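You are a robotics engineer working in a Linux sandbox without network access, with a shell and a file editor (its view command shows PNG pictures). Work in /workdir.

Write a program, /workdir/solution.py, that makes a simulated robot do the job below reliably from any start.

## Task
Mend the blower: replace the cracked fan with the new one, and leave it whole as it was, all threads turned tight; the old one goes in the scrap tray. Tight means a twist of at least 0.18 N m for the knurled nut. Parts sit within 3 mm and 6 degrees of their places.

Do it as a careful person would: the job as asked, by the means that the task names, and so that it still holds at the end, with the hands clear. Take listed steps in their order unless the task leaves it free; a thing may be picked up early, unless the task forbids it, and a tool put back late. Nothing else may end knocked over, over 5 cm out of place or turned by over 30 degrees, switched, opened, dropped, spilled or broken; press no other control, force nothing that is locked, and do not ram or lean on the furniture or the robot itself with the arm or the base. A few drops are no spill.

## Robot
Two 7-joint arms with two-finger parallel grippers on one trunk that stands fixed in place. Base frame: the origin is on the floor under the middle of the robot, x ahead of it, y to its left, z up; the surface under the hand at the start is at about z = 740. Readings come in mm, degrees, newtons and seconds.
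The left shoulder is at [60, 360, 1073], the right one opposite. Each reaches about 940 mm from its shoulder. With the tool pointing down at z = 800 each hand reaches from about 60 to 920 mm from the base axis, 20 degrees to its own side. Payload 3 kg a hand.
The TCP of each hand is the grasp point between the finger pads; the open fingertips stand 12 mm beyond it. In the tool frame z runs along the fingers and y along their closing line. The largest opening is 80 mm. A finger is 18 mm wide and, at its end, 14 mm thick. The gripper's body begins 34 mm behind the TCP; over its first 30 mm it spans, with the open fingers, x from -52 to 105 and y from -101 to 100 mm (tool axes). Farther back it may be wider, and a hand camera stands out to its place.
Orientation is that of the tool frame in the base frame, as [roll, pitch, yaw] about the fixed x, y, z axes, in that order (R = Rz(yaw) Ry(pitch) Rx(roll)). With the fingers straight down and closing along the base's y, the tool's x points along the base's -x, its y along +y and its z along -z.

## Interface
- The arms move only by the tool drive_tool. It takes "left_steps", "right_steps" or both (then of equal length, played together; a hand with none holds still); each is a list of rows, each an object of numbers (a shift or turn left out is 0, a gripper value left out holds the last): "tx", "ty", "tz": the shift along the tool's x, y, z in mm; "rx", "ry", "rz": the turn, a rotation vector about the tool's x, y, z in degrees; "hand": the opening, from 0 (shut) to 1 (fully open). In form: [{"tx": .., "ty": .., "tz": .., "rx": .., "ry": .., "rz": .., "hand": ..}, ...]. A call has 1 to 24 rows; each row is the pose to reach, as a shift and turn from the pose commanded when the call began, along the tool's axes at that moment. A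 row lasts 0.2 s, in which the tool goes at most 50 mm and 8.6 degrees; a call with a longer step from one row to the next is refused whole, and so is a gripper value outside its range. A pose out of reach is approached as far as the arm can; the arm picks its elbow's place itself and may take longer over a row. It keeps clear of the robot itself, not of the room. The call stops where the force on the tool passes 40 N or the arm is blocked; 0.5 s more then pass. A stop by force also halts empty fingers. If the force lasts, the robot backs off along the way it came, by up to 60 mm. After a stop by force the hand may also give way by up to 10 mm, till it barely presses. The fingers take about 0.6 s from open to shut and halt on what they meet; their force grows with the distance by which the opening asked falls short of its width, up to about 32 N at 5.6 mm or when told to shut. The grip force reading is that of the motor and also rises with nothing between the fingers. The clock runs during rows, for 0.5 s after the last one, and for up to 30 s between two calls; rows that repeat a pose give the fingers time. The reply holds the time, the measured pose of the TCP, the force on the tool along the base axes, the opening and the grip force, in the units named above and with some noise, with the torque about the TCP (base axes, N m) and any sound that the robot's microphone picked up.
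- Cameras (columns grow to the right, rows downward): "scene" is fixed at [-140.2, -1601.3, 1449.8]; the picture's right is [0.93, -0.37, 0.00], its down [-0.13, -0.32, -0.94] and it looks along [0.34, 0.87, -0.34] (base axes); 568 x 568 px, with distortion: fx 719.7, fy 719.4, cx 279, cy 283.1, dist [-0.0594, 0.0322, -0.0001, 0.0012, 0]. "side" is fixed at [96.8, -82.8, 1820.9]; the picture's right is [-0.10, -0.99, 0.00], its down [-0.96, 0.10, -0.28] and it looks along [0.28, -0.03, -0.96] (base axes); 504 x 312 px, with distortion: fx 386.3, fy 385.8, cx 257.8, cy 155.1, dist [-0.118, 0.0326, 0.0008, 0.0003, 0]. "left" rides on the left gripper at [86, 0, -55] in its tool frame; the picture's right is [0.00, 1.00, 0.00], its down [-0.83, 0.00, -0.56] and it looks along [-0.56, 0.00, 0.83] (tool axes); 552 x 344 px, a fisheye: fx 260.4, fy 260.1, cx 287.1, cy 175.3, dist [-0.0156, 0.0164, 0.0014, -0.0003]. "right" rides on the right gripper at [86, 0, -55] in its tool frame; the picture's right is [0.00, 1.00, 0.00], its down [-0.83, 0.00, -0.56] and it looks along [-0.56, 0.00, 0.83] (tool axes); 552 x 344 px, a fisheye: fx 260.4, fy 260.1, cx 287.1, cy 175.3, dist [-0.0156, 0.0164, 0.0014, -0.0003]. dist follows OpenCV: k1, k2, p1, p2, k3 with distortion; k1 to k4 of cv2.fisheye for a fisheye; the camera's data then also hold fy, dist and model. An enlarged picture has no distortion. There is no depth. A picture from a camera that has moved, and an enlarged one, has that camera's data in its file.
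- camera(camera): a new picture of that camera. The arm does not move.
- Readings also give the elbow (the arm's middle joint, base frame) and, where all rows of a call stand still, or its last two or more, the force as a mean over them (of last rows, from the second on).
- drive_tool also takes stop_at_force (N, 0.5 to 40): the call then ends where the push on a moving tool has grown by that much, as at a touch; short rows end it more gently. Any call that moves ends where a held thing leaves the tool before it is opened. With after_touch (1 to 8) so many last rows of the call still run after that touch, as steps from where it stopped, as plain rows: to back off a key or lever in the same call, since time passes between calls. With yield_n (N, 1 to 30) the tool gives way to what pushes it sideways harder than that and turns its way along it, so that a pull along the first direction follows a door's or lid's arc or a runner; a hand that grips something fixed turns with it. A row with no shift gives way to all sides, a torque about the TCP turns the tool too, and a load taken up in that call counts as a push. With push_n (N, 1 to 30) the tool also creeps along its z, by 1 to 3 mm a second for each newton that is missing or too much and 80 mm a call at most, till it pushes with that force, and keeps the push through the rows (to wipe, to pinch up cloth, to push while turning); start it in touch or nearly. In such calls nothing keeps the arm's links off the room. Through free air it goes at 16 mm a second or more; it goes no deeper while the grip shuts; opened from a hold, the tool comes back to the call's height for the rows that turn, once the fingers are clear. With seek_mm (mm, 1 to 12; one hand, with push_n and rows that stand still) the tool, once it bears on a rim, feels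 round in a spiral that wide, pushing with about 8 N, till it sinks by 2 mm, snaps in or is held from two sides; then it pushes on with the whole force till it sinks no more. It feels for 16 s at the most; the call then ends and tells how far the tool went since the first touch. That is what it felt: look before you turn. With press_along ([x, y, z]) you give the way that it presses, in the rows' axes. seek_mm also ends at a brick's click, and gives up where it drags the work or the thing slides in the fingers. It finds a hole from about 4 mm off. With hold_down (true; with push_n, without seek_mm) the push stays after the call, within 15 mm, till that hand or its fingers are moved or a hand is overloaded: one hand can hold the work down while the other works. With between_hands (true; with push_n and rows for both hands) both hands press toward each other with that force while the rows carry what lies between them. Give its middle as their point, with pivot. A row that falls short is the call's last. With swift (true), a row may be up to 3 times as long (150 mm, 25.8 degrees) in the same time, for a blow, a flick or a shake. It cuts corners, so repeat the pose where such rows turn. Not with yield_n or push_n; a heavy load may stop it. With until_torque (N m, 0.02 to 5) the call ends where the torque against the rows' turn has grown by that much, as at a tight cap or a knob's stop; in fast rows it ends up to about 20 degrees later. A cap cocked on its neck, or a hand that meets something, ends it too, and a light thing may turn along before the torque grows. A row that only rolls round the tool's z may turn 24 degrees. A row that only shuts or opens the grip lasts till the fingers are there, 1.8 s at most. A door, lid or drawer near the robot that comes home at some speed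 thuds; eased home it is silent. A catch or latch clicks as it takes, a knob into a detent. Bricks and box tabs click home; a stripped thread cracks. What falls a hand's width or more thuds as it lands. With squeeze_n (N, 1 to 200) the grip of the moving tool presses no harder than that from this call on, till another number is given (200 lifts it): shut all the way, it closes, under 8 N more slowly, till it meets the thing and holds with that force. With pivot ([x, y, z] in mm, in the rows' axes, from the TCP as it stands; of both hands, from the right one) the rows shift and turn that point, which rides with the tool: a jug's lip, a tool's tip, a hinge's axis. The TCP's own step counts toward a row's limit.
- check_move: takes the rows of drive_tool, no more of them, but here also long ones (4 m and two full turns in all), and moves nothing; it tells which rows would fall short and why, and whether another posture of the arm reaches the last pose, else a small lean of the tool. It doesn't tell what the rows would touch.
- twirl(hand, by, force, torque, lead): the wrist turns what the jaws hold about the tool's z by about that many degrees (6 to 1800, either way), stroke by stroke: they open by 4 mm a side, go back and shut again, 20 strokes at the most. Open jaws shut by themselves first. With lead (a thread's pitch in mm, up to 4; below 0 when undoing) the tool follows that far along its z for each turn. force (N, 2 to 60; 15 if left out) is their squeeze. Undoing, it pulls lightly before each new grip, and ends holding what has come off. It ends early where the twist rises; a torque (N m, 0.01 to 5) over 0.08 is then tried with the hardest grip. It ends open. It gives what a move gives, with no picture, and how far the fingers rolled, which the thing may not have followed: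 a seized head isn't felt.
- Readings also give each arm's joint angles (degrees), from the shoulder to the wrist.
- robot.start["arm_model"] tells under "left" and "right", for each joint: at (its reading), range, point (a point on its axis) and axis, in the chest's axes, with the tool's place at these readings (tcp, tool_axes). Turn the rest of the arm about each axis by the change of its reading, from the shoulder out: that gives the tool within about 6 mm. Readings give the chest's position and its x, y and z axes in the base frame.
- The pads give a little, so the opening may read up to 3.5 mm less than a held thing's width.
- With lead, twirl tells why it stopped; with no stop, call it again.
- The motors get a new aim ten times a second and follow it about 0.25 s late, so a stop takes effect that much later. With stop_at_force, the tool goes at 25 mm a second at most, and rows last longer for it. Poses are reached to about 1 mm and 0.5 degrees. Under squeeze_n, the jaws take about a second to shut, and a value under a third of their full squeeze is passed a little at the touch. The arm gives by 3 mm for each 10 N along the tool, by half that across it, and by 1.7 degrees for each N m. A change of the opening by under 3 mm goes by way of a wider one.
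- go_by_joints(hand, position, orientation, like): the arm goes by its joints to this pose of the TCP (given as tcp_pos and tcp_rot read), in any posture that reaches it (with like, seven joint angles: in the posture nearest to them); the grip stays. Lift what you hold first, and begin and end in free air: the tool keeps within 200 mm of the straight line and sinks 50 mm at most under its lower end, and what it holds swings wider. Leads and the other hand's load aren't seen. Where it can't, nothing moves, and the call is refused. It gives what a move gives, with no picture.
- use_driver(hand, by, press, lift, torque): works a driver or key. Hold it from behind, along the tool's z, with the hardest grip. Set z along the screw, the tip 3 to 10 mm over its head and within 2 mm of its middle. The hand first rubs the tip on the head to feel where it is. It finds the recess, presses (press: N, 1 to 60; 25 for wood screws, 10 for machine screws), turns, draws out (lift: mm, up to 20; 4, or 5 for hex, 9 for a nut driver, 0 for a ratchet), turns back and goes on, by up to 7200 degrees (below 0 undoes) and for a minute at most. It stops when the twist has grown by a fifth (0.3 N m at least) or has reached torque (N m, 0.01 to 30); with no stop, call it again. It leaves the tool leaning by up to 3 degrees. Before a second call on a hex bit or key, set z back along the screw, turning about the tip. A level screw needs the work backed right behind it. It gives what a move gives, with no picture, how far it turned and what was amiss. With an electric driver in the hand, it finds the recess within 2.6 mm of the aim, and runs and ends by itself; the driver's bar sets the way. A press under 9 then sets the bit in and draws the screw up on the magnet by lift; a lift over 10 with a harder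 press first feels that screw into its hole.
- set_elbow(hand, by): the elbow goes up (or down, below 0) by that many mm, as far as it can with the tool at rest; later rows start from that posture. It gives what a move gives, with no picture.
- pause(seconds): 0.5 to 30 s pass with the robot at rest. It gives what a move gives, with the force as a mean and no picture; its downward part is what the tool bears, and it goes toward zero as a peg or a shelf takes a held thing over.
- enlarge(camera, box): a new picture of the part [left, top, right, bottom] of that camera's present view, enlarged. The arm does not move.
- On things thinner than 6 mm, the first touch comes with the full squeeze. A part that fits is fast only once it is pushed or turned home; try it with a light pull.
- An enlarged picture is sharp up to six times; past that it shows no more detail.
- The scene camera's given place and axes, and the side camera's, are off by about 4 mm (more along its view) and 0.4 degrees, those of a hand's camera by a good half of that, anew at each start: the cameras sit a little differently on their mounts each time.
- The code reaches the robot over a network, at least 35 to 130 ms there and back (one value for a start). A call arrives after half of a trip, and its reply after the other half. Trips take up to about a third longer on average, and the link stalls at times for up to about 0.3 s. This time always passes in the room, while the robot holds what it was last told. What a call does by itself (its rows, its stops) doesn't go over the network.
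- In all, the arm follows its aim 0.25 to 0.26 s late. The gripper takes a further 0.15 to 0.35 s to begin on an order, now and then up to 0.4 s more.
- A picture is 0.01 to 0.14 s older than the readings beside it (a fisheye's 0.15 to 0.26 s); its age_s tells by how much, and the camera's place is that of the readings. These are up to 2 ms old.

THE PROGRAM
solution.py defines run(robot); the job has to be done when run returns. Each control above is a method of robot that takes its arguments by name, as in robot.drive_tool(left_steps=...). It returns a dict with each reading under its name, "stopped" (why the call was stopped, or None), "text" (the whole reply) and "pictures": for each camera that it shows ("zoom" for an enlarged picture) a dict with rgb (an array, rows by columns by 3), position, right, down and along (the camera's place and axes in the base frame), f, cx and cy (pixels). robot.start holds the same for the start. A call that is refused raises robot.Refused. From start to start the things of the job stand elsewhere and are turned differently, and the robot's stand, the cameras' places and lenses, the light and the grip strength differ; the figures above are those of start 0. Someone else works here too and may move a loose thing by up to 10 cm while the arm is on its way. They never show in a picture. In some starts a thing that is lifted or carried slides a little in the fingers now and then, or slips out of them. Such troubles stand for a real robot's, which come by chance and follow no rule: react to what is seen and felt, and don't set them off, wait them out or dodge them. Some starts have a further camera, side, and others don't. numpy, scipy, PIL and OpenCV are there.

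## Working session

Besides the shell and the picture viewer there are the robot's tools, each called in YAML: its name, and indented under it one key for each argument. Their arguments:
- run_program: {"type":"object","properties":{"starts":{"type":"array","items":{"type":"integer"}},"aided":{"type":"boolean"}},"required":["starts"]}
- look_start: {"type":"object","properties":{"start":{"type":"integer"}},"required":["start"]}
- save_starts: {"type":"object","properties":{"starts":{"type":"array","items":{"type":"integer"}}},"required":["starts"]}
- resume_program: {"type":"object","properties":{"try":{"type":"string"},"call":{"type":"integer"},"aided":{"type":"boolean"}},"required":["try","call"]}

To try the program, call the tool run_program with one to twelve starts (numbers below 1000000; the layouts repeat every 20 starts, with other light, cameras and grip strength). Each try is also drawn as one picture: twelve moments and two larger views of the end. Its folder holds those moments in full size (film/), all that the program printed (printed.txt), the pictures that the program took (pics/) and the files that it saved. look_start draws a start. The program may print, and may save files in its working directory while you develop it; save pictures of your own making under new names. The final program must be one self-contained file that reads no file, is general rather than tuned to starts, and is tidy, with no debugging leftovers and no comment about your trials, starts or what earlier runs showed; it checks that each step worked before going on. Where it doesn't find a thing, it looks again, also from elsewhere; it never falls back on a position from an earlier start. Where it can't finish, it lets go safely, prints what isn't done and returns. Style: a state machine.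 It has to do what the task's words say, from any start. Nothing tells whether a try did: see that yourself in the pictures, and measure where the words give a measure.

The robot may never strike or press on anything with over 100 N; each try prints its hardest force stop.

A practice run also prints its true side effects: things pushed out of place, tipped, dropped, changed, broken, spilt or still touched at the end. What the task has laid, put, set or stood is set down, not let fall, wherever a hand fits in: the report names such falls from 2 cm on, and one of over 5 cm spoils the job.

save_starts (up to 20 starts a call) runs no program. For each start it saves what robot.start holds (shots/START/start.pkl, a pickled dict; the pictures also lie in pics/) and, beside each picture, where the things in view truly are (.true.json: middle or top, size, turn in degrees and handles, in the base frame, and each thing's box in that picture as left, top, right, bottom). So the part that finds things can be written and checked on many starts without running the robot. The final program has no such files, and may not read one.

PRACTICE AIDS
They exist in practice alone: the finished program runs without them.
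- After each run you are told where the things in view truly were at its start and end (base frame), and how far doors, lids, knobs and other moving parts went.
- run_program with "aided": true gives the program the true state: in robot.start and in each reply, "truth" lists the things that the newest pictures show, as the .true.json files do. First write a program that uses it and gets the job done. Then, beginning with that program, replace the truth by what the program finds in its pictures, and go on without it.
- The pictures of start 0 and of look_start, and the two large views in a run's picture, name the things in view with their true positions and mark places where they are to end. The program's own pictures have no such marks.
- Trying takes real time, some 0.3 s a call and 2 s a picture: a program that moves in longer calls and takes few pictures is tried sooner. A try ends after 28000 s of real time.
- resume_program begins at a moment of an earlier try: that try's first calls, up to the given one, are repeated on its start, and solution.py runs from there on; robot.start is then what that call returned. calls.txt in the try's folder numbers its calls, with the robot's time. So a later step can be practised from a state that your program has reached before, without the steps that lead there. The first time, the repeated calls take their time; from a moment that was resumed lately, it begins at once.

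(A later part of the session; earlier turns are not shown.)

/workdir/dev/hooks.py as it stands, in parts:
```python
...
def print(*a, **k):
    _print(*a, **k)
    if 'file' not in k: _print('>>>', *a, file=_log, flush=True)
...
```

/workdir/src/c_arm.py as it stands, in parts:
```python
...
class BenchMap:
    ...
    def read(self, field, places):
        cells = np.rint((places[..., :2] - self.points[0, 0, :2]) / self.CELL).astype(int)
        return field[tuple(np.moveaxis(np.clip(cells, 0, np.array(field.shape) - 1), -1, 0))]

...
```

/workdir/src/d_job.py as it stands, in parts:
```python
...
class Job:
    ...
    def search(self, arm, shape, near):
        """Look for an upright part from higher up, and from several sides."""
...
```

```bash
cd /workdir; cat src/b_vision.py; ls runs | tail -40; df -h . | tail -1
```

```text
# ---------------------------------------------------------------- pictures

class View:
    """A picture of a hand camera, with the tool's pose and opening at that time.

    `mount` corrects the camera's given place: a shift and a turn in tool axes.
    """

    def __init__(self, picture, tcp, tool, opening, mount):
        self.picture, self.tcp, self.tool, self.opening, self.mount = picture, tcp, tool, opening, mount
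        self.image = picture['rgb'].astype(np.float32)

    def project(self, points, mount=None):
        mount = self.mount if mount is None else mount
        lens = self.picture
        axes = np.array([lens['right'], lens['down'], lens['along']]).T
        axes = Rotation.from_rotvec(self.tool @ mount[3:], degrees=True).as_matrix() @ axes
        x, y, z = np.moveaxis((points - lens['position'] - self.tool @ mount[:3]) @ axes, -1, 0)
        if lens.get('model') == 'fisheye':
            off_axis = np.hypot(x, y) + 1e-9
            angle = np.arctan2(off_axis, z)
            scale = angle * np.polyval([*lens['dist'][::-1], 1.0], angle ** 2) / off_axis
        else:
            scale = 1.0 / np.maximum(z, 1e-3)
        return np.stack([lens['cx'] + lens['f'] * scale * x,
                         lens['cy'] + lens.get('fy', lens['f']) * scale * y], -1)

    def sample(self, points):
        """Colours at a 2-d array of points, and which of them the picture shows."""
        pixels = self.project(points).astype(np.float32)
        colours = cv2.remap(self.image, pixels[..., 0], pixels[..., 1], cv2.INTER_LINEAR)
        rows, columns = self.image.shape[:2]
        inside = ((pixels > 1) & (pixels < (columns - 2, rows - 2))).all(-1)
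        return colours, inside

    def clear_of_hand(self, points):
        """Which points neither the fingers nor the gripper's body hide."""
        eye = (np.array(self.picture['position']) - self.tcp) @ self.tool
        ray = (points - self.picture['position']) @ self.tool
        crossing = eye + ray * ((12.0 - eye[0]) / np.minimum(ray[..., :1], -1e-6))
        beside, behind = np.abs(crossing[..., 1]), crossing[..., 2]
        return (behind > 18) | ((beside < self.opening / 2 - 8) & (behind > -22))

    def shades(self, points):
        """The logarithms of the colours at points, and which of them are in plain view."""
        colours, inside = self.sample(points)
        return np.log(colours + 2), inside & self.clear_of_hand(points) & (colours.max(-1) > 12)

    def bench_shade(self):
        """Whatever the camera's colour cast, the bench is the least red of the bright things that lie before it."""
        shades, seen = self.shades(plane(np.array([520.0, np.clip(self.tcp[1], -400, 400), BENCH_Z]), 300.0, 8.0))
        shades = shades[seen & (shades.max(-1) > math.log(42))]
        if len(shades) < 100:
            raise Trouble('the bench is not in view')
        warm = shades[:, 0] - shades[:, 1]
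        return np.median(shades[warm < np.percentile(warm, 15) + 0.08], 0)

    def tints(self, points):
        """Masks of the colours in the job, judged against the bench's green."""
        shades, seen = self.shades(points)
        red, green, blue = np.moveaxis(shades - self.bench_shade(), -1, 0)
        warm, cool = red - green, blue - green
        masks = {'green': (np.abs(warm) < 0.16) & (np.abs(cool) < 0.13),
                 'white': (warm > 0.18) & (warm < 0.55) & (cool > -0.05) & (green > 0.15),
                 'tan': (warm > 0.25) & (warm < 0.65) & (cool < -0.08) & (cool > -0.5),
                 'brass': (warm > 0.25) & (cool < -0.3),
                 'red': (warm > 0.7) & (cool > -0.25)}
        return {'seen': seen, **{name: mask & seen for name, mask in masks.items()}}


def square(half, cell):
    """x and y of the cells of a square about the origin."""
    steps = np.arange(-math.ceil(half / cell), math.ceil(half / cell) + 1) * cell
    return np.meshgrid(steps, steps, indexing='ij')


def plane(origin, half, cell, axis=UP):
    """Points of a square about origin, at right angles to axis."""
    x, y = square(half, cell)
    frame = frame_about(axis)
    return origin + x[..., None] * frame[:, 0] + y[..., None] * frame[:, 1]


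def outside_square(x, y, side, turn):
    """How far points lie outside a turned square about the origin."""
    spun = (x + 1j * y) * np.exp(-1j * math.radians(turn))
    return np.maximum(np.abs(spun.real), np.abs(spun.imag)) - side / 2


def correlate(field, kernel):
    return signal.fftconvolve(field, kernel[::-1, ::-1], 'same')


def peak(scores, points, origin, reach):
    """The best score within reach of origin, and its index."""
    scores = np.where(np.linalg.norm(points - origin, axis=-1) <= reach, scores, -np.inf)
    index = np.unravel_index(np.argmax(scores), scores.shape)
    return float(scores[index]), index


def edge_field(view, points):
    """The edges on a square of points, each as its direction doubled."""
    colours, inside = view.sample(points)
    shades = cv2.GaussianBlur(np.log(colours + 15), (0, 0), 0.7)
    slope = np.gradient(shades, axis=0) + 1j * np.gradient(shades, axis=1)
    edges = (slope ** 2).sum(-1) / ((np.abs(slope) ** 2).sum(-1) + 0.03 ** 2)
    return edges * ndimage.binary_erosion(inside, iterations=3)


def vote_circles(views, shape, top, axis, reach, cell):
    """Where, within reach of top and in its plane, edges run as the shape's circles do."""
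    level = shape.circles[0][1]
    radii = [radius for radius, height in shape.circles if height == level]
    origin = top + level * axis
    points = plane(origin, reach + max(radii) + 4 * cell, cell, axis)
    edges = sum(edge_field(view, points) for view in views) / len(views)
    x, y = square(max(radii) + 3 * cell, cell)
    rings = sum(np.exp(-((np.hypot(x, y) - radius) / cell) ** 2) / math.sqrt(radius) for radius in radii)
    votes = correlate(edges, rings / rings.sum() * np.exp(-2j * np.arctan2(y, x))).real
    score, index = peak(votes, points, origin, reach)
    return Pose(points[index] - level * axis, axis, score)


def find_askew(views, shape, middle, reach, others):
    """A part that may lie at any height and tilt; others are the tops of parts not to be taken for it.

    Each view makes its own guesses, and all views together choose among them.
    """
    cell = 3.6 if shape.circles[0][0] > 50 else 1.8

    def votes(voters, top, axes, rises, within, grain):
        return [vote_circles(voters, shape, top + rise * axis, axis, within, grain) for rise in rises for axis in axes]

    def refined(voters, pose, rises, within, tilt_step=6, rings=1):
        return likeliest(votes(voters, pose.top, axes_about(pose.axis, tilt_step, rings), rises, within, cell / 2))

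    def first(count, poses):
        return sorted(poses, key=lambda pose: -pose.support)[:count]

    def possible(view, pose):
        pixel = view.project(pose.top)
        return (BENCH_Z + 5 < pose.top[2] < RIM_Z + 60
                and all(np.linalg.norm(view.project(other) - pixel) > 20 for other in others))

    guesses = []
    for view in views:
        rough = votes([view], middle, axes_about(UP, 15, 4), range(-100, 101, 20), reach, cell)
        rough = first(25, [pose for pose in rough if possible(view, pose)])
        guesses += first(5, [refined([view], pose, (-7, 0, 7), 12.0) for pose in rough])
    poses = [refined(views, pose, range(-16, 17, 4), 20.0) for pose in guesses]
    return refined(views, likeliest(poses), (-2, 0, 2), 4.0, 3, 2) if poses else Pose(middle, UP, 0.0)


def circle_points(shape, top, axis):
    """Points all round the shape's circles, and the outward direction at each."""
    frame = frame_about(axis)
    points, outward = [], []
    for radius, height in shape.circles:
        angles = np.linspace(0, 2 * math.pi, round(16 * math.sqrt(radius)), endpoint=False)
        outward.append(np.outer(np.cos(angles), frame[:, 0]) + np.outer(np.sin(angles), frame[:, 1]))
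        points.append(top + height * axis + radius * outward[-1])
    return np.concatenate(points), np.concatenate(outward)


def trace_edges(view, points, outward, window):
    """The edge nearest to each point: its pixel, the mm per pixel across it, and whether there is one."""
    step = window / 10
    offsets = np.arange(-13, 14) * step
    colours, inside = view.sample(points[:, None] + offsets[:, None] * outward[:, None])
    slope = np.linalg.norm(ndimage.gaussian_filter1d(colours, 1.5, axis=1, order=1), axis=-1)
    crest = (slope >= np.roll(slope, 1, 1)) & (slope > np.roll(slope, -1, 1)) & (np.abs(offsets) <= window)
    merit = crest * slope * np.exp(-(offsets / window) ** 2)
    best = np.clip(merit.argmax(1), 1, len(offsets) - 2)
    before, height, after = (slope[np.arange(len(points)), best + k] for k in (-1, 0, 1))
    between = np.clip(0.5 * (after - before) / np.maximum(2 * height - before - after, 1e-9), -0.5, 0.5)
    edge = points + (offsets[best] + step * between)[:, None] * outward
    pixels = view.project(edge)
    along = view.project(edge + 0.1 * np.cross(np.cross(outward[0], outward[1]), outward)) - pixels
    across = along[:, ::-1] * (1, -1)
    across /= ((view.project(edge + 0.1 * outward) - pixels) * across).sum(1, keepdims=True) / 0.1
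    found = inside.all(1) & crest.any(1) & (height > 0.3) & (height > 1.5 * np.median(slope, 1))
    return pixels, across, found


def fit_circles(views, shape, pose, slack, calibrate=False):
    """Refine a pose on the edges in the views.

    slack is how far it may be off: sideways, in height and in tilt. With
    calibrate the camera's mount is refined too, for which the views must differ.
    """
    sideways, height, tilt = slack
    spread = np.array([sideways, sideways, height, tilt, tilt] + [3.0 * calibrate] * 3 + [0.3 * calibrate] * 3)
    free = spread > 0
    mount, first_mount = views[0].mount, views[0].mount.copy()

    def unpack(values):
        change = np.zeros(11)
        change[free] = values * spread[free]
        axis = Rotation.from_rotvec([*change[3:5], 0], degrees=True).apply(pose.axis)
        return pose.top + change[:3], axis, first_mount + change[5:]

    def misses(values, traces):
        top, axis, trial_mount = unpack(values)
        points = circle_points(shape, top, axis)[0]
        return np.concatenate([((pixels - view.project(points, trial_mount)) * across).sum(1)[found]
                               for view, (pixels, across, found) in zip(views, traces)])

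    def cost(values, traces):
        miss = misses(values, traces) / 0.3
        weight = math.sqrt(60.0 * len(views) / max(len(miss), 1))
        return np.concatenate([weight * np.sign(miss) * np.sqrt(np.log1p(miss ** 2)), values])

    values = np.zeros(free.sum())
    for window in (1.6, 1.1, 0.8):
        top, axis, mount[:] = unpack(values)
        points, outward = circle_points(shape, top, axis)
        traces = [trace_edges(view, points, outward, window) for view in views]
        values = optimize.least_squares(cost, values, args=(traces,), x_scale='jac', ftol=1e-4).x
    top, axis, mount[:] = unpack(values)
    return Pose(top, axis, (np.abs(misses(values, traces)) < 0.35).sum() / (len(points) * len(views)))


def blade_waves(mask, cell):
    """How strongly a mask repeats three times round each cell; the phase gives the blades' turn."""
    x, y = square(75, cell)
    band = (np.hypot(x, y) > 30) & (np.hypot(x, y) < 70)
    return correlate(mask.astype(float), band * np.exp(3j * np.arctan2(y, x)) / band.sum())


def find_fan(view, tint, top, reach):
    """A three-bladed thing of this tint: its pose, and the turn of its blades."""
    cell = 2.5
    blades = top - 24.0 * UP
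    points = plane(blades, reach + 110, cell)
    tints = view.tints(points)
    radius = np.hypot(*square(105, cell))
    hub, around = radius < 18, (radius > 90) & (radius < 105)
    own = tints[tint]
    ground = tints['green'] if tint == 'white' else tints['seen'] & ~own
    contrast = own.astype(float) - ground
    waves = blade_waves(contrast, cell)
    scores = (np.abs(waves) + 0.15 * correlate(contrast, hub / hub.sum())
              - 0.3 * correlate(contrast, around / around.sum()))
    score, index = peak(scores, points, blades, reach)
    return Pose(at_height(points[index], top[2]), UP, score), math.degrees(np.angle(waves[index])) / 3


def find_nut(views, top, reach):
    """A brass patch of the nut's size: its pose, and the level direction in which it is narrowest."""
    cell = 1.5
    middle = top - NUT.height / 2 * UP
    points = plane(middle, reach + 35, cell)
    brass = np.mean([view.tints(points)['brass'] for view in views], 0)
    x, y = square(32, cell)
    radius = np.hypot(x, y)
    inner, outer = radius < 15, (radius > 24) & (radius < 32)
    score, index = peak(correlate(brass, inner / inner.sum() - outer / outer.sum()), points, middle, reach)
    stretch = correlate(brass, (radius < 24) * (x + 1j * y) ** 2)[index]
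    return Pose(at_height(points[index], top[2]), UP, score), heading(np.angle(-stretch, deg=True) / 2)


def find_loose_nut(views, near, reach):
    """The place, at any height, where the views agree best on a brass patch, taken for a nut on its edge."""
    patches = [find_nut(views, at_height(near, z), reach) for z in np.arange(BENCH_Z + 20, RIM_Z + 15, 10)]
    pose, axis = max(patches, key=lambda patch: patch[0].support)
    return pose._replace(axis=axis)


def find_base(view, middle):
    """The turn of the blower's square base."""
    cell = 1.5
    edges = edge_field(view, plane(at_height(middle, BASE_Z), 0.7 * BASE_SIDE, cell))
    x, y = square(0.7 * BASE_SIDE, cell)

    def votes(turn):
        spun = (x + 1j * y) * np.exp(-1j * math.radians(turn))
        across, along = np.abs(spun.real) - BASE_SIDE / 2, np.abs(spun.imag) - BASE_SIDE / 2
        sides = ((np.abs(across) < 2) & (along < 0)).astype(float) - ((np.abs(along) < 2) & (across < 0))
        return (sides * edges * np.exp(-2j * math.radians(turn))).sum().real

    return max(range(90), key=votes)


def find_spokes(view, top):
    """The turn of the guard's spokes, from the edges that circles between its rings cross."""
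    angles = np.radians(np.arange(0, 360, 0.5))
    ring = np.stack([np.cos(angles), np.sin(angles), 0 * angles], -1)
    radii = np.array([44, 47, 50, 60, 63, 66, 77, 80, 83])
    colours, inside = view.sample(top + GUARD.circles[0][1] * UP + radii[:, None, None] * ring)
    slope = np.linalg.norm(ndimage.gaussian_filter1d(np.log(colours + 15), 1.0, 1, order=1, mode='wrap'), axis=-1)
    edges = (inside * slope / (slope + 0.03)).sum(0)
    return np.angle(edges @ np.exp(1j * SPOKES * angles), deg=True) / SPOKES


def find_tray(view, near, reach):
    """The red square of the scrap tray: the middle of its rim, and its turn."""
    cell = 3.0
    near = at_height(near, TRAY_RIM_Z)
    points = plane(near, reach + TRAY_SIDE, cell)
    tints = view.tints(points)
    contrast = tints['red'].astype(float) - tints['green']
    x, y = square(0.8 * TRAY_SIDE, cell)
    best = (-np.inf, None, None)
    for turn in range(0, 90, 5):
        out = outside_square(x, y, TRAY_SIDE, turn)
        kernel = (out < 0).astype(float) - ((out >= 0) & (out < 15))
        score, index = peak(correlate(contrast, kernel / np.abs(kernel).sum()), points, near, reach)
        if score > best[0]:
            best = (score, points[index], turn)
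    return Pose(best[1], UP, best[0]), best[2]

036_start313
036_start314
036_start315
036_start316
036_start317
036_start318
036_start319
036_start320
036_start324
036_start325
036_start328
036_start330
037_start319
038_start401
038_start402
038_start403
038_start404
038_start405
038_start406
038_start407
038_start408
038_start409
038_start410
038_start411
038_start412
039_start413
039_start414
039_start415
039_start416
039_start417
039_start418
039_start419
039_start420
039_start523
039_start527
039_start530
039_start536
040_start181
040_start187
040_start190
/dev/vda        252G  4.6G   77G   6% /
```

```bash
cd /workdir; for s in 181 187 190; do echo "=== $s"; awk '/STATE start_nut/{f=1;n=0} /STATE (run_nut_down|recover)/{if(f)print substr($0,1,60); f=0} f{print}' runs/040_start$s/log.txt | python3 -c "
import sys,re
for l in sys.stdin:
    l=l.rstrip()
    if l.startswith('STATE'):
        h,b=(l.split('|')+[''])[:2]; l=h+'; '.join(x.strip() for x in b.split(';') if re.match(r'\s*(fan housing|knurled nut) \[',x))
    l=re.sub(r'J \[.*?\]','',l)
    print(l[:230])
"; done
```

```text
=== 181
STATE start_nut 355.8 fan housing [444.  60. 852.] -60.0 0; knurled nut [444.  61. 861.] 114.0 180
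   357.8 l drive n7 {'stop_at_force': 4.0} [443.1, 59.3, 848.6] [179.9, -0.1, -118.1] F [0.5, -0.7, -0.6] T -0.02 w 29.4 44.4 
>>> Could not start the nut on its thread: the thread does not catch, so the nut may be upside down.
STATE recover 357.8 fan housing [444.  60. 852.] -60.0 0
STATE start_nut 483.1 fan housing [444.  60. 852.] -60.0 0; knurled nut [443.  60. 860.] -63.0 0
   484.8 r drive n7 {'stop_at_force': 4.0} [443.0, 58.9, 852.5] [-179.9, 0.3, 57.5] F [-0.3, 0.1, -0.5] T -0.03 w 29.2 43.1  stopped in row 6 (right hand): the force on the tool changed by as much as was asked; the commanded pose 
   488.8 r drive n13 {'push_n': 4.0, 'until_torque': 0.15} [443.6, 56.9, 851.2] [-179.7, 0.2, 127.8] F [1.8, -4.1, 4.4] T -0.02 w 29.2 43.9 
   490.0 r drive n7 {'stop_at_force': 4.0} [443.5, 56.9, 851.2] [-179.7, 0.2, 127.6] F [0.6, -3.1, 1.3] T 0.01 w 29.2 44.2  stopped in row 3 (right hand): the force on the tool changed by as much as was asked; the commanded pose n
   490.8 r drive n1  [443.5, 56.9, 851.2] [-179.7, 0.2, 127.6] F [1.0, -2.1, 0.6] T -0.02 w 29.2 43.7 
STATE run_nut_down 490.8 fan housing [443.  58. 852.] -60.
=== 187
STATE start_nut 451.5 fan housing [ 520. -190.  852.] -72.0 0; knurled nut [ 520. -189.  862.] 104.0 180
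   453.5 l drive n7 {'stop_at_force': 4.0} [519.4, -189.9, 848.9] [180.0, -0.1, -130.1] F [0.0, 0.8, -0.1] T -0.01 w 29.2 39.7 
>>> Could not start the nut on its thread: the thread does not catch, so the nut may be upside down.
STATE recover 453.5 fan housing [ 520. -190.  852.] -72.0
STATE start_nut 620.0 fan housing [ 520. -190.  852.] -72.0 0; knurled nut [ 519. -189.  861.] -24.0 180
   621.6 r drive n7 {'stop_at_force': 4.0} [518.2, -189.3, 852.5] [179.9, -0.1, 30.5] F [0.5, -0.5, -1.0] T 0.02 w 29.3 39.5  stopped in row 5 (right hand): the force on the tool changed by as much as was asked; the commanded pose
   625.7 r drive n13 {'push_n': 4.0, 'until_torque': 0.15} [518.3, -189.6, 844.2] [179.9, 0.1, 100.2] F [2.1, -1.5, 4.6] T 0.01 w 29.3 40.0 
   627.2 r drive n7 {'stop_at_force': 4.0} [518.0, -189.8, 844.2] [-180.0, 0.1, 100.2] F [0.1, -0.6, 1.7] T -0.02 w 29.3 40.0  stopped in row 4 (right hand): the force on the tool changed by as much as was asked; the commanded pos
   628.1 r drive n1  [517.9, -189.8, 844.3] [179.9, 0.2, 100.2] F [2.5, -3.2, -2.8] T 0.0 w 29.3 40.4 
STATE run_nut_down 628.1 fan housing [ 518. -190.  852.] -
STATE start_nut 859.9 fan housing [ 519. -189.  852.] -72.0 0; knurled nut [ 519. -189.  861.] -77.0 180
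   862.0 r drive n7 {'stop_at_force': 4.0} [518.7, -188.9, 850.0] [-179.6, -0.2, 30.5] F [0.3, 0.0, -0.9] T -0.01 w 28.1 39.9 
>>> Could not start the nut on its thread: the thread does not catch, so the nut may be upside down.
STATE recover 862.0 fan housing [ 519. -189.  852.] -72.0
STATE start_nut 982.8 fan housing [ 519. -189.  852.] -72.0 0; knurled nut [ 521. -190.  862.] -111.0 2
   984.5 l drive n7 {'stop_at_force': 4.0} [523.0, -190.3, 852.6] [-179.9, 0.2, -130.3] F [0.5, 0.0, 0.4] T 0.02 w 29.6 39.4  stopped in row 5 (left hand): the force on the tool changed by as much as was asked; the commanded pose 
   988.6 l drive n13 {'push_n': 4.0, 'until_torque': 0.15} [522.3, -190.7, 852.0] [-179.8, -0.3, -60.2] F [-0.9, -1.3, 5.4] T 0.02 w 29.6 39.9 
   990.6 l drive n7 {'stop_at_force': 4.0} [522.6, -189.7, 855.5] [-179.6, -0.1, -59.9] F [-0.4, -0.7, -0.2] T 0.02 w 29.6 39.9 
   994.0 l drive n13  [522.2, -189.8, 856.0] [-179.7, 0.2, -130.1] F [0.5, 0.4, 0.0] T 0.0 w 29.6 40.2 
   995.6 l drive n7 {'stop_at_force': 4.0} [523.0, -190.2, 852.5] [-179.7, 0.2, -130.2] F [-1.6, -0.2, 1.1] T 0.03 w 29.6 39.7  stopped in row 5 (left hand): the force on the tool changed by as much as was asked; the commanded pos
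   999.9 l drive n13 {'push_n': 4.0, 'until_torque': 0.15} [522.2, -190.6, 852.3] [180.0, 0.2, -60.3] F [-0.9, -0.6, 4.7] T 0.01 w 29.6 40.3 
   1001.9 l drive n7 {'stop_at_force': 4.0} [521.2, -190.3, 856.6] [-179.9, 0.2, -59.9] F [-0.4, -0.4, 0.4] T -0.01 w 29.6 39.8 
   1005.1 l drive n13  [521.9, -189.9, 855.6] [-179.9, 0.0, -129.9] F [0.3, -0.7, -0.3] T 0.0 w 29.6 39.8 
   1006.7 l drive n7 {'stop_at_force': 4.0} [521.6, -190.9, 852.1] [-180.0, 0.0, -130.1] F [0.4, 0.1, 0.3] T -0.03 w 29.6 40.2  stopped in row 5 (left hand): the force on the tool changed by as much as was asked; the commanded pos
   1010.9 l drive n13 {'push_n': 4.0, 'until_torque': 0.15} [521.7, -190.8, 852.1] [-179.8, -0.5, -60.3] F [0.0, -1.1, 5.3] T -0.01 w 29.6 40.1 
   1012.9 l drive n7 {'stop_at_force': 4.0} [521.9, -190.1, 855.7] [-179.8, -0.4, -59.9] F [0.2, 0.0, 0.3] T -0.02 w 29.6 40.4 
   1016.1 l drive n13  [522.1, -190.3, 856.5] [-179.8, -0.1, -129.9] F [0.3, 1.9, -0.5] T 0.01 w 29.6 40.1 
>>> Could not start the nut on its thread: the thread does not catch, so the nut may be upside down.
STATE recover 1016.1 fan housing [ 519. -189.  852.] -72.0
STATE start_nut 1133.5 fan housing [ 519. -189.  852.] -72.0 0; knurled nut [ 518. -188.  861.] 101.0 180
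   1135.2 r drive n7 {'stop_at_force': 4.0} [518.5, -188.4, 854.6] [-180.0, -0.6, 30.5] F [0.3, -1.2, -0.6] T 0.0 w 28.1 40.1  stopped in row 5 (right hand): the force on the tool changed by as much as was asked; the commanded pos
   1139.3 r drive n13 {'push_n': 4.0, 'until_torque': 0.15} [518.7, -188.0, 845.7] [179.8, 0.1, 100.4] F [1.0, -2.4, 3.3] T 0.0 w 28.1 39.9 
   1141.3 r drive n7 {'stop_at_force': 4.0} [518.6, -188.3, 851.1] [179.8, 0.0, 100.9] F [0.5, -1.2, 0.0] T 0.03 w 28.1 39.8 
   1144.7 r drive n13  [518.5, -187.8, 850.0] [179.8, -0.2, 30.4] F [0.1, -0.7, -0.1] T -0.02 w 28.1 39.8 
   1146.2 r drive n7 {'stop_at_force': 4.0} [518.5, -188.1, 845.6] [179.8, -0.4, 30.2] F [0.1, 0.2, -0.2] T -0.04 w 28.1 39.7  stopped in row 5 (right hand): the force on the tool changed by as much as was asked; the commanded pos
   1150.3 r drive n13 {'push_n': 4.0, 'until_torque': 0.15} [518.9, -188.1, 845.4] [179.8, 0.1, 100.3] F [0.3, -2.0, 3.3] T 0.02 w 28.1 40.6 
   1152.3 r drive n7 {'stop_at_force': 4.0} [518.7, -187.9, 850.7] [179.8, 0.0, 100.6] F [0.0, 0.0, 0.1] T 0.02 w 28.1 39.5 
   1155.5 r drive n13  [518.4, -188.0, 850.3] [179.8, -0.5, 30.7] F [0.4, 0.0, -1.4] T -0.02 w 28.1 40.5 
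   1157.2 r drive n7 {'stop_at_force': 4.0} [518.2, -188.2, 845.7] [179.8, -0.5, 30.4] F [-0.4, -0.7, -0.6] T 0.02 w 28.1 40.3  stopped in row 4 (right hand): the force on the tool changed by as much as was asked; the commanded po
   1161.4 r drive n13 {'push_n': 4.0, 'until_torque': 0.15} [518.7, -187.9, 845.5] [179.3, -0.1, 100.4] F [2.2, -0.5, 4.3] T -0.02 w 28.1 40.5 
   1163.4 r drive n7 {'stop_at_force': 4.0} [518.6, -188.0, 849.7] [179.4, -0.1, 100.7] F [0.6, -0.9, -0.1] T -0.01 w 28.1 40.0 
   1166.8 r drive n13  [518.2, -187.8, 850.3] [179.9, -0.6, 30.4] F [0.3, -0.5, 0.0] T -0.03 w 28.1 40.2 
>>> Could not start the nut on its thread: the thread does not catch, so the nut may be upside down.
STATE recover 1166.8 fan housing [ 519. -188.  852.] -72.0
STATE start_nut 1289.3 fan housing [ 519. -188.  852.] -72.0 0; knurled nut [ 520. -190.  861.] 68.0 1
   1291.0 l drive n7 {'stop_at_force': 4.0} [519.8, -188.7, 852.4] [179.8, 0.5, -130.1] F [0.3, -0.2, -0.2] T 0.01 w 29.5 40.5  stopped in row 5 (left hand): the force on the tool changed by as much as was asked; the commanded pos
   1295.1 l drive n13 {'push_n': 4.0, 'until_torque': 0.15} [519.4, -188.6, 851.3] [-179.8, 0.3, -60.3] F [-3.7, 2.3, 2.8] T -0.02 w 29.5 39.6 
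   1296.7 l drive n7 {'stop_at_force': 4.0} [519.5, -188.5, 851.3] [-179.8, 0.3, -60.3] F [-3.6, 0.6, 1.4] T 0.01 w 29.5 40.6  stopped in row 5 (left hand): the force on the tool changed by as much as was asked; the commanded pose
   1297.5 l drive n1  [519.5, -188.6, 851.3] [-179.8, 0.3, -60.3] F [-4.0, 0.2, 0.5] T -0.03 w 29.5 39.2 
STATE run_nut_down 1297.5 fan housing [ 520. -189.  852.]
=== 190
STATE start_nut 368.8 fan housing [ 411. -124.  852.] -87.0 0; knurled nut [ 411. -123.  861.] 94.0 180
   370.9 l drive n7 {'stop_at_force': 4.0} [410.4, -124.0, 849.3] [179.9, 0.1, -134.2] F [-0.5, -2.5, 0.1] T 0.03 w 28.9 31.6 
>>> Could not start the nut on its thread: the thread does not catch, so the nut may be upside down.
STATE recover 370.9 fan housing [ 411. -124.  852.] -87.0
STATE start_nut 517.8 fan housing [ 411. -124.  852.] -87.0 0; knurled nut [ 412. -124.  861.] -28.0 0
   519.3 r drive n7 {'stop_at_force': 4.0} [412.0, -124.8, 854.9] [-179.8, -0.1, 43.9] F [-0.6, 0.1, -0.9] T 0.03 w 28.2 31.8  stopped in row 4 (right hand): the force on the tool changed by as much as was asked; the commanded pos
   523.4 r drive n13 {'push_n': 4.0, 'until_torque': 0.15} [412.3, -126.3, 851.1] [179.9, 0.1, 113.8] F [-0.9, -2.9, 4.2] T 0.04 w 28.2 31.8 
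   525.6 r drive n7 {'stop_at_force': 4.0} [412.0, -126.0, 851.2] [179.9, 0.1, 114.0] F [-0.8, -0.4, 0.0] T 0.02 w 28.2 32.2  stopped in row 7 (right hand): the force on the tool changed by as much as was asked; the commanded pose
   526.4 r drive n1  [412.0, -125.9, 851.2] [179.9, 0.1, 114.0] F [-0.6, -3.0, 0.5] T 0.05 w 28.2 32.0 
STATE run_nut_down 526.4 fan housing [ 411. -125.  852.] -
```

```bash
cd /workdir; awk '/STATE pick_nut/{buf=""} {buf=buf"\n"$0} /STATE start_nut 982/{print buf; exit}' runs/040_start187/log.txt | python3 -c "
import sys,re
for l in sys.stdin:
    l=l.rstrip()
    if l.startswith('STATE'):
        h,b=(l.split('|')+[''])[:2]; l=h+'; '.join(x.strip() for x in b.split(';') if re.match(r'\s*(fan housing|knurled nut) \[',x))
    l=re.sub(r'J \[.*?\]','',l)
    print(l[:200])
"; grep -h ">>>" runs/040*/log.txt
```

```text
STATE pick_nut 887.9 fan housing [ 519. -189.  852.] -72.0 0; knurled nut [ 459. -649.  754.] 72.0 180
   889.7 r drive n4  [461.1, -674.9, 984.5] [179.9, -0.2, 179.4] F [0.4, -0.1, -0.5] T 0.01 w 79.9 0.0 
   893.9 r drive n18  [492.4, -189.9, 906.0] [179.9, -0.2, -179.9] F [0.6, 0.3, -0.3] T 0.03 w 79.9 0.0 
  MEASURE v84 housing [ 520.1 -188.8  852. ] axis [0. 0.] sup 0.78 intool [-27.8   1.   53.9] err [1.1 0.2 0. ] tilt 0 yaw -72.0
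   895.0 r drive n1  [491.9, -190.4, 912.3] [-179.5, 0.3, -179.9] F [-0.7, 0.8, -0.3] T 0.0 w 79.9 0.0 
   899.0 r drive n17  [435.1, -649.6, 910.2] [179.7, -0.1, -179.7] F [0.4, -0.7, 0.2] T -0.04 w 79.9 0.1 
   900.6 r drive n5  [436.2, -647.4, 809.9] [-179.8, -0.1, -179.8] F [0.3, -0.8, -0.8] T 0.0 w 79.9 0.0 
  MEASURE v85 nut [ 459.4 -648.5  754.9] axis [0. 0.] sup 0.81 intool [-23.3  -1.   54.9] err [0.4 0.5 0.9] tilt 180 yaw 72.0
   902.0 r drive n3  [460.8, -651.1, 773.4] [179.7, 0.0, 179.9] F [0.8, 0.0, -0.5] T -0.02 w 47.2 0.1 
   903.6 r drive n5 {'stop_at_force': 6.0} [458.6, -647.4, 757.2] [179.7, 0.0, 179.9] F [-0.4, 0.5, -0.3] T -0.02 w 47.2 0.1 
   904.5 r drive n1  [459.8, -648.0, 756.5] [-179.8, 0.0, -179.6] F [-0.9, 0.3, 0.1] T 0.0 w 47.2 0.2 
   906.2 r drive n1  [459.8, -648.0, 756.5] [-179.8, 0.0, -179.6] F [0.2, -0.2, -0.3] T 0.0 w 28.0 40.2 
STATE turn_nut_over 906.2 fan housing [ 519. -189.  852.] -72.0 0; knurled nut [ 459. -648.  754.] 72.0 180
   907.4 r set_e n0 {'by': 150.0} [460.0, -648.4, 756.5] [-179.8, 0.1, -179.6] F [0.4, 1.0, -0.1] T -0.04 w 28.0 39.7 
   910.4 r drive n12  [458.3, -647.6, 1066.9] [-179.8, 0.0, -179.6] F [0.4, 0.0, -0.9] T 0.01 w 28.0 40.1 
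   914.6 r drive n18  [432.4, -148.7, 1065.9] [-179.9, 0.5, -90.4] F [0.0, 0.5, -0.5] T 0.02 w 28.0 40.2 
   917.8 l drive n13  [429.9, 148.9, 1064.8] [180.0, -0.2, 179.8] F [-0.4, -0.6, -0.3] T 0.0 w 46.8 0.0 
   922.0 r drive n18  [432.1, -149.9, 1066.2] [108.3, 89.4, -161.6] F [0.2, 0.7, 0.2] T -0.01 w 27.8 40.0 
   926.5 l drive n19  [429.6, 150.3, 1064.8] [-90.2, 0.5, -179.8] F [-0.1, 0.3, 0.0] T -0.01 w 46.8 0.1 
   931.3 r drive n21 {'stop_at_force': 10.0} [431.1, -50.8, 1065.1] [114.3, 89.3, -155.6] F [1.3, 0.0, -0.3] T 0.06 w 27.8 39.8 
   936.7 l drive n24 {'stop_at_force': 8.0} [430.8, 33.4, 1065.0] [-90.3, 0.4, -179.9] F [-0.7, -1.1, -0.8] T 0.05 w 46.8 0.1 
   938.5 l drive n6 {'stop_at_force': 8.0} [430.0, 4.0, 1065.8] [-90.3, 0.4, -179.9] F [0.2, 0.2, -0.1] T 0.0 w 46.8 0.0 
   940.8 l drive n8 {'stop_at_force': 8.0} [432.1, -35.1, 1065.5] [-90.3, 0.4, -179.9] F [0.3, -0.8, -0.8] T 0.01 w 46.8 0.0 
   941.6 l drive n1 {'stop_at_force': 8.0} [431.3, -34.9, 1065.6] [-90.3, 0.5, -179.9] F [0.5, 0.2, -0.5] T 0.01 w 46.8 0.1 
   943.3 l drive n1  [431.4, -34.7, 1064.3] [-89.9, 0.4, -179.9] F [0.1, -1.2, 0.3] T -0.02 w 29.6 39.9 
   944.5 r drive n1  [431.3, -50.7, 1065.5] [107.9, 89.3, -162.0] F [0.2, -0.8, 0.3] T 0.0 w 46.8 0.1 
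   949.2 r drive n20 {'stop_at_force': 15.0} [431.0, -150.0, 1065.5] [107.8, 89.3, -162.1] F [0.2, -0.1, 0.6] T -0.01 w 46.8 0.0 
   953.4 r drive n18  [431.0, -150.6, 1064.9] [-179.6, 0.1, -90.8] F [0.6, -0.4, 0.6] T 0.03 w 46.8 0.1 
   958.8 l drive n24 {'stop_at_force': 15.0} [430.2, 82.0, 1064.0] [-89.9, 0.4, -179.8] F [-0.1, -0.4, -0.2] T 0.01 w 29.6 39.9 
   962.2 l drive n14 {'stop_at_force': 15.0} [429.9, 150.8, 1065.9] [-89.9, 0.4, -179.8] F [0.6, -0.5, 0.7] T -0.01 w 29.6 40.0 
   966.6 l drive n19  [430.2, 150.2, 1063.9] [179.9, 0.2, 179.6] F [0.2, -0.1, 0.2] T 0.0 w 29.6 40.3 
   968.0 r drive n4  [430.8, -149.7, 1064.0] [180.0, 0.0, 179.4] F [-1.4, 0.2, 0.3] T 0.05 w 46.8 0.0 
   971.2 r drive n13  [432.7, -500.6, 1065.5] [-179.8, 0.0, -179.6] F [0.1, 0.2, -0.6] T -0.02 w 79.9 0.1 
STATE bring_nut 971.2 fan housing [ 519. -189.  852.] -72.0 0; knurled nut [ 430.  150. 1069.] -161.0 2
   972.8 l drive n4  [430.2, 149.5, 1064.5] [179.9, 0.2, -130.4] F [-0.3, 0.1, 0.0] T -0.01 w 29.6 40.0 
   976.8 l drive n17  [522.1, -188.2, 878.0] [-180.0, 0.1, -129.7] F [0.7, 0.2, 1.2] T 0.0 w 29.6 39.4 
  MEASURE v86 nut [ 521.1 -187.4  882.5] axis [-1.8  1.5] sup 0.89 intool [-0.   1.3 -4.5] err [-0.9  0.6 -0.5] tilt 2 yaw -110.0
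   977.9 l drive n1  [520.5, -189.4, 867.9] [180.0, 0.1, -130.2] F [-0.1, -0.3, -0.3] T 0.02 w 29.6 40.3 
   979.5 l drive n5 {'stop_at_force': 4.0} [520.4, -189.1, 855.1] [180.0, 0.1, -130.2] F [-0.1, -0.4, -0.7] T -0.01 w 29.6 40.0 
   980.4 l drive n1  [521.5, -189.0, 856.8] [179.9, 0.1, -130.2] F [0.6, 0.0, 1.0] T -0.01 w 29.6 39.7 
   981.2 l drive n1  [520.4, -190.3, 857.7] [-179.6, 0.3, -129.8] F [0.1, -0.7, 0.2] T -0.01 w 29.6 39.7 
   982.0 l drive n1  [520.7, -190.0, 855.4] [179.7, -0.1, -129.8] F [-0.1, 0.4, -1.3] T 0.02 w 29.6 40.0 
   982.8 l drive n1  [521.4, -190.0, 856.5] [-179.9, 0.2, -130.3] F [-0.2, -0.3, -0.8] T -0.01 w 29.6 40.1 
STATE start_nut 982.8 fan housing [ 519. -189.  852.] -72.0 0; knurled nut [ 521. -190.  862.] -111.0 2
>>> Could not start the nut on its thread: the thread does not catch, so the nut may be upside down.
>>> The blower is mended.
>>> Could not bring the new fan to the shaft: the new fan has left the fingers.
>>> Could not start the nut on its thread: the thread does not catch, so the nut may be upside down.
>>> Could not turn the nut over: the nut has left the fingers.
>>> Could not turn the nut over: the nut has left the fingers.
>>> Could not run the nut down: the nut does not come to its seat.
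>>> Could not start the nut on its thread: the thread does not catch, so the nut may be upside down.
>>> Could not start the nut on its thread: the thread does not catch, so the nut may be upside down.
>>> Could not start the nut on its thread: the thread does not catch, so the nut may be upside down.
>>> The blower is mended.
>>> Could not start the nut on its thread: the thread does not catch, so the nut may be upside down.
>>> Could not turn the nut over: the nut has left the fingers.
>>> The blower is mended.
```

```bash
cd /workdir; cat > /tmp/st.py <<'E'
import glob,re,sys
import numpy as np
rows=[]
for f in sorted(glob.glob('runs/03[0-7]_*/log.txt')+glob.glob('runs/02*_*/log.txt')):
    L=open(f).read().split('\n')
    hold=None
    for i,l in enumerate(L):
        m=re.search(r'MEASURE v\d+ nut .*intool \[(.*?)\]',l)
        if m: hold=list(map(float,m[1].split()))
        if l.startswith('STATE start_nut'):
            prev=[x for x in L[:i] if x.startswith('STATE')][-1].split()[1]
            j=i+1; zs=[]
            while j<len(L) and not L[j].startswith('STATE'):
                if 'push_n' in L[j]:
                    zs.append(float(re.search(r'\} \[(.*?)\]',L[j])[1].split(',')[2]))
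                j+=1
            nxt=L[j].split()[1] if j<len(L) else None
            if prev=='bring_nut' and zs: rows.append((f[5:-8],[round(z-hold[2],1) for z in zs],nxt))
a=np.array([r[1][-1] for r in rows if r[2]=='run_nut_down'])
print(len(rows),a.min(),np.percentile(a,[2,10,50,90,98]),a.max())
for r in rows:
    if len(r[1])>1 or r[2]!='run_nut_down' or r[1][-1]<849.3: print(r)
E
python3 /tmp/st.py
```

```text
55 851.7 [851.9   852.03  852.9   853.3   853.494] 853.5
('023_start115', [856.6, 856.1, 856.7], 'recover')
```

```bash
cd /workdir; sed -i "s#glob.glob('runs/03\[0-7\]_\*/log.txt')+glob.glob('runs/02\*_\*/log.txt')#glob.glob(sys.argv[1])#; s/if len(r\[1\])>1 or .*: print(r)/print(r)/" /tmp/st.py; python3 /tmp/st.py 'runs/040*/log.txt'; grep -h "MEASURE.*nut.*" runs/040*/log.txt | grep -E "\[ *-?[0-9.]+ +-?[0-9.]+ +8[78][0-9]\." | cut -c1-170; grep -h "MEASURE.*nut.*" runs/036*/log.txt | grep -E "\[ *-?[0-9.]+ +-?[0-9.]+ +8[78][0-9]\." | cut -c1-170
```

```text
6 847.9 [848.176 849.28  852.5   852.99  853.158] 853.2
('040_start181', [852.5], 'run_nut_down')
('040_start187', [847.9], 'run_nut_down')
('040_start187', [856.5, 856.8, 856.6], 'recover')
('040_start187', [846.3, 846.0, 846.1], 'recover')
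('040_start187', [852.5], 'run_nut_down')
('040_start190', [853.2], 'run_nut_down')
  MEASURE v27 nut [444.1  62.6 878.3] axis [-0.1  0.1] sup 0.92 intool [-1.3  1.2  0.1] err [-1.9 -0.4  0.3] tilt 180 yaw 114.0
  MEASURE v38 nut [443.3  62.4 877.1] axis [ 0.1 -0.5] sup 0.88 intool [ 2.3 -0.7 -1.3] err [0.3 1.4 0.1] tilt 0 yaw -63.0
  MEASURE v46 nut [ 522.3 -185.6  874.8] axis [-0.1 -0.2] sup 0.89 intool [-0.7  0.5  0.3] err [-0.7  0.4 -0.2] tilt 180 yaw 105.0
  MEASURE v70 nut [ 520.6 -188.9  879.8] axis [-0.6  0.2] sup 0.84 intool [ 1.4  0.5 -3.7] err [ 1.6  0.1 -0.2] tilt 180 yaw -24.0
  MEASURE v78 nut [ 516.  -187.3  876. ] axis [-0.2  0.8] sup 0.82 intool [1.2 0.6 2.2] err [ 1.  -0.3  0. ] tilt 179 yaw -77.0
  MEASURE v86 nut [ 521.1 -187.4  882.5] axis [-1.8  1.5] sup 0.89 intool [-0.   1.3 -4.5] err [-0.9  0.6 -0.5] tilt 2 yaw -110.0
  MEASURE v94 nut [ 518.5 -188.8  876.6] axis [0.4 0.5] sup 0.82 intool [ 1.   0.6 -0.6] err [ 1.5  0.2 -0.4] tilt 179 yaw 101.0
  MEASURE v102 nut [ 521.7 -186.2  876.5] axis [ 0.2 -0.1] sup 0.88 intool [ 0.2  0.6 -1.2] err [-0.3  0.8 -0.5] tilt 0 yaw 69.0
  MEASURE v27 nut [ 411.9 -123.8  876.7] axis [ 0.2 -0.2] sup 0.91 intool [-0.1 -1.1  0.9] err [-0.1 -1.8  0.7] tilt 180 yaw 95.0
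  MEASURE v42 nut [ 409.5 -124.2  880.4] axis [0.2 0. ] sup 0.87 intool [-0.   0.1 -2.1] err [-0.5 -0.2  0.4] tilt 0 yaw -29.0
  MEASURE v27 nut [543.8 -12.2 877.6] axis [-0.1  0.1] sup 0.90 intool [-0.1 -0.5 -0.1] 
  MEASURE v27 nut [491.3  78.4 876.3] axis [-0.  -0.2] sup 0.89 intool [1.7 1.2 0.3] 
  MEASURE v27 nut [ 458.  -124.9  874.8] axis [0.3 0.3] sup 0.86 intool [0.9 0.7 1.1] 
  MEASURE v27 nut [438.3  50.6 876.7] axis [ 0.4 -0. ] sup 0.88 intool [-1.4  0.2 -0.1] 
  MEASURE v38 nut [457.3 -25.5 875.1] axis [-0.1 -0. ] sup 0.89 intool [-0.4  0.3  0.1] 
  MEASURE v27 nut [507.6 -56.8 877.2] axis [-0.2  0.2] sup 0.84 intool [0.8 0.7 0.6] 
  MEASURE v27 nut [409.4  64.3 878.7] axis [ 0.2 -0. ] sup 0.89 intool [-1.5 -0.8  0. ] 
  MEASURE v30 nut [417.4 -19.2 879.8] axis [0.4 0.1] sup 0.87 intool [-0.1  0.5  0.1] 
  MEASURE v27 nut [521.7 115.9 876.5] axis [-0.  -0.2] sup 0.84 intool [ 0.5  1.  -0.2] 
  MEASURE v30 nut [441.4 -81.4 875.6] axis [0.4 0.3] sup 0.85 intool [0.5 0.9 0.1] 
  MEASURE v27 nut [541.2  33.3 879.1] axis [ 0.1 -0.6] sup 0.90 intool [-0.7 -0.3 -0.4] 
  MEASURE v28 nut [ 406.2 -122.8  878.9] axis [-0.  0.] sup 0.91 intool [-0.7 -0.7 -0.1] 
```

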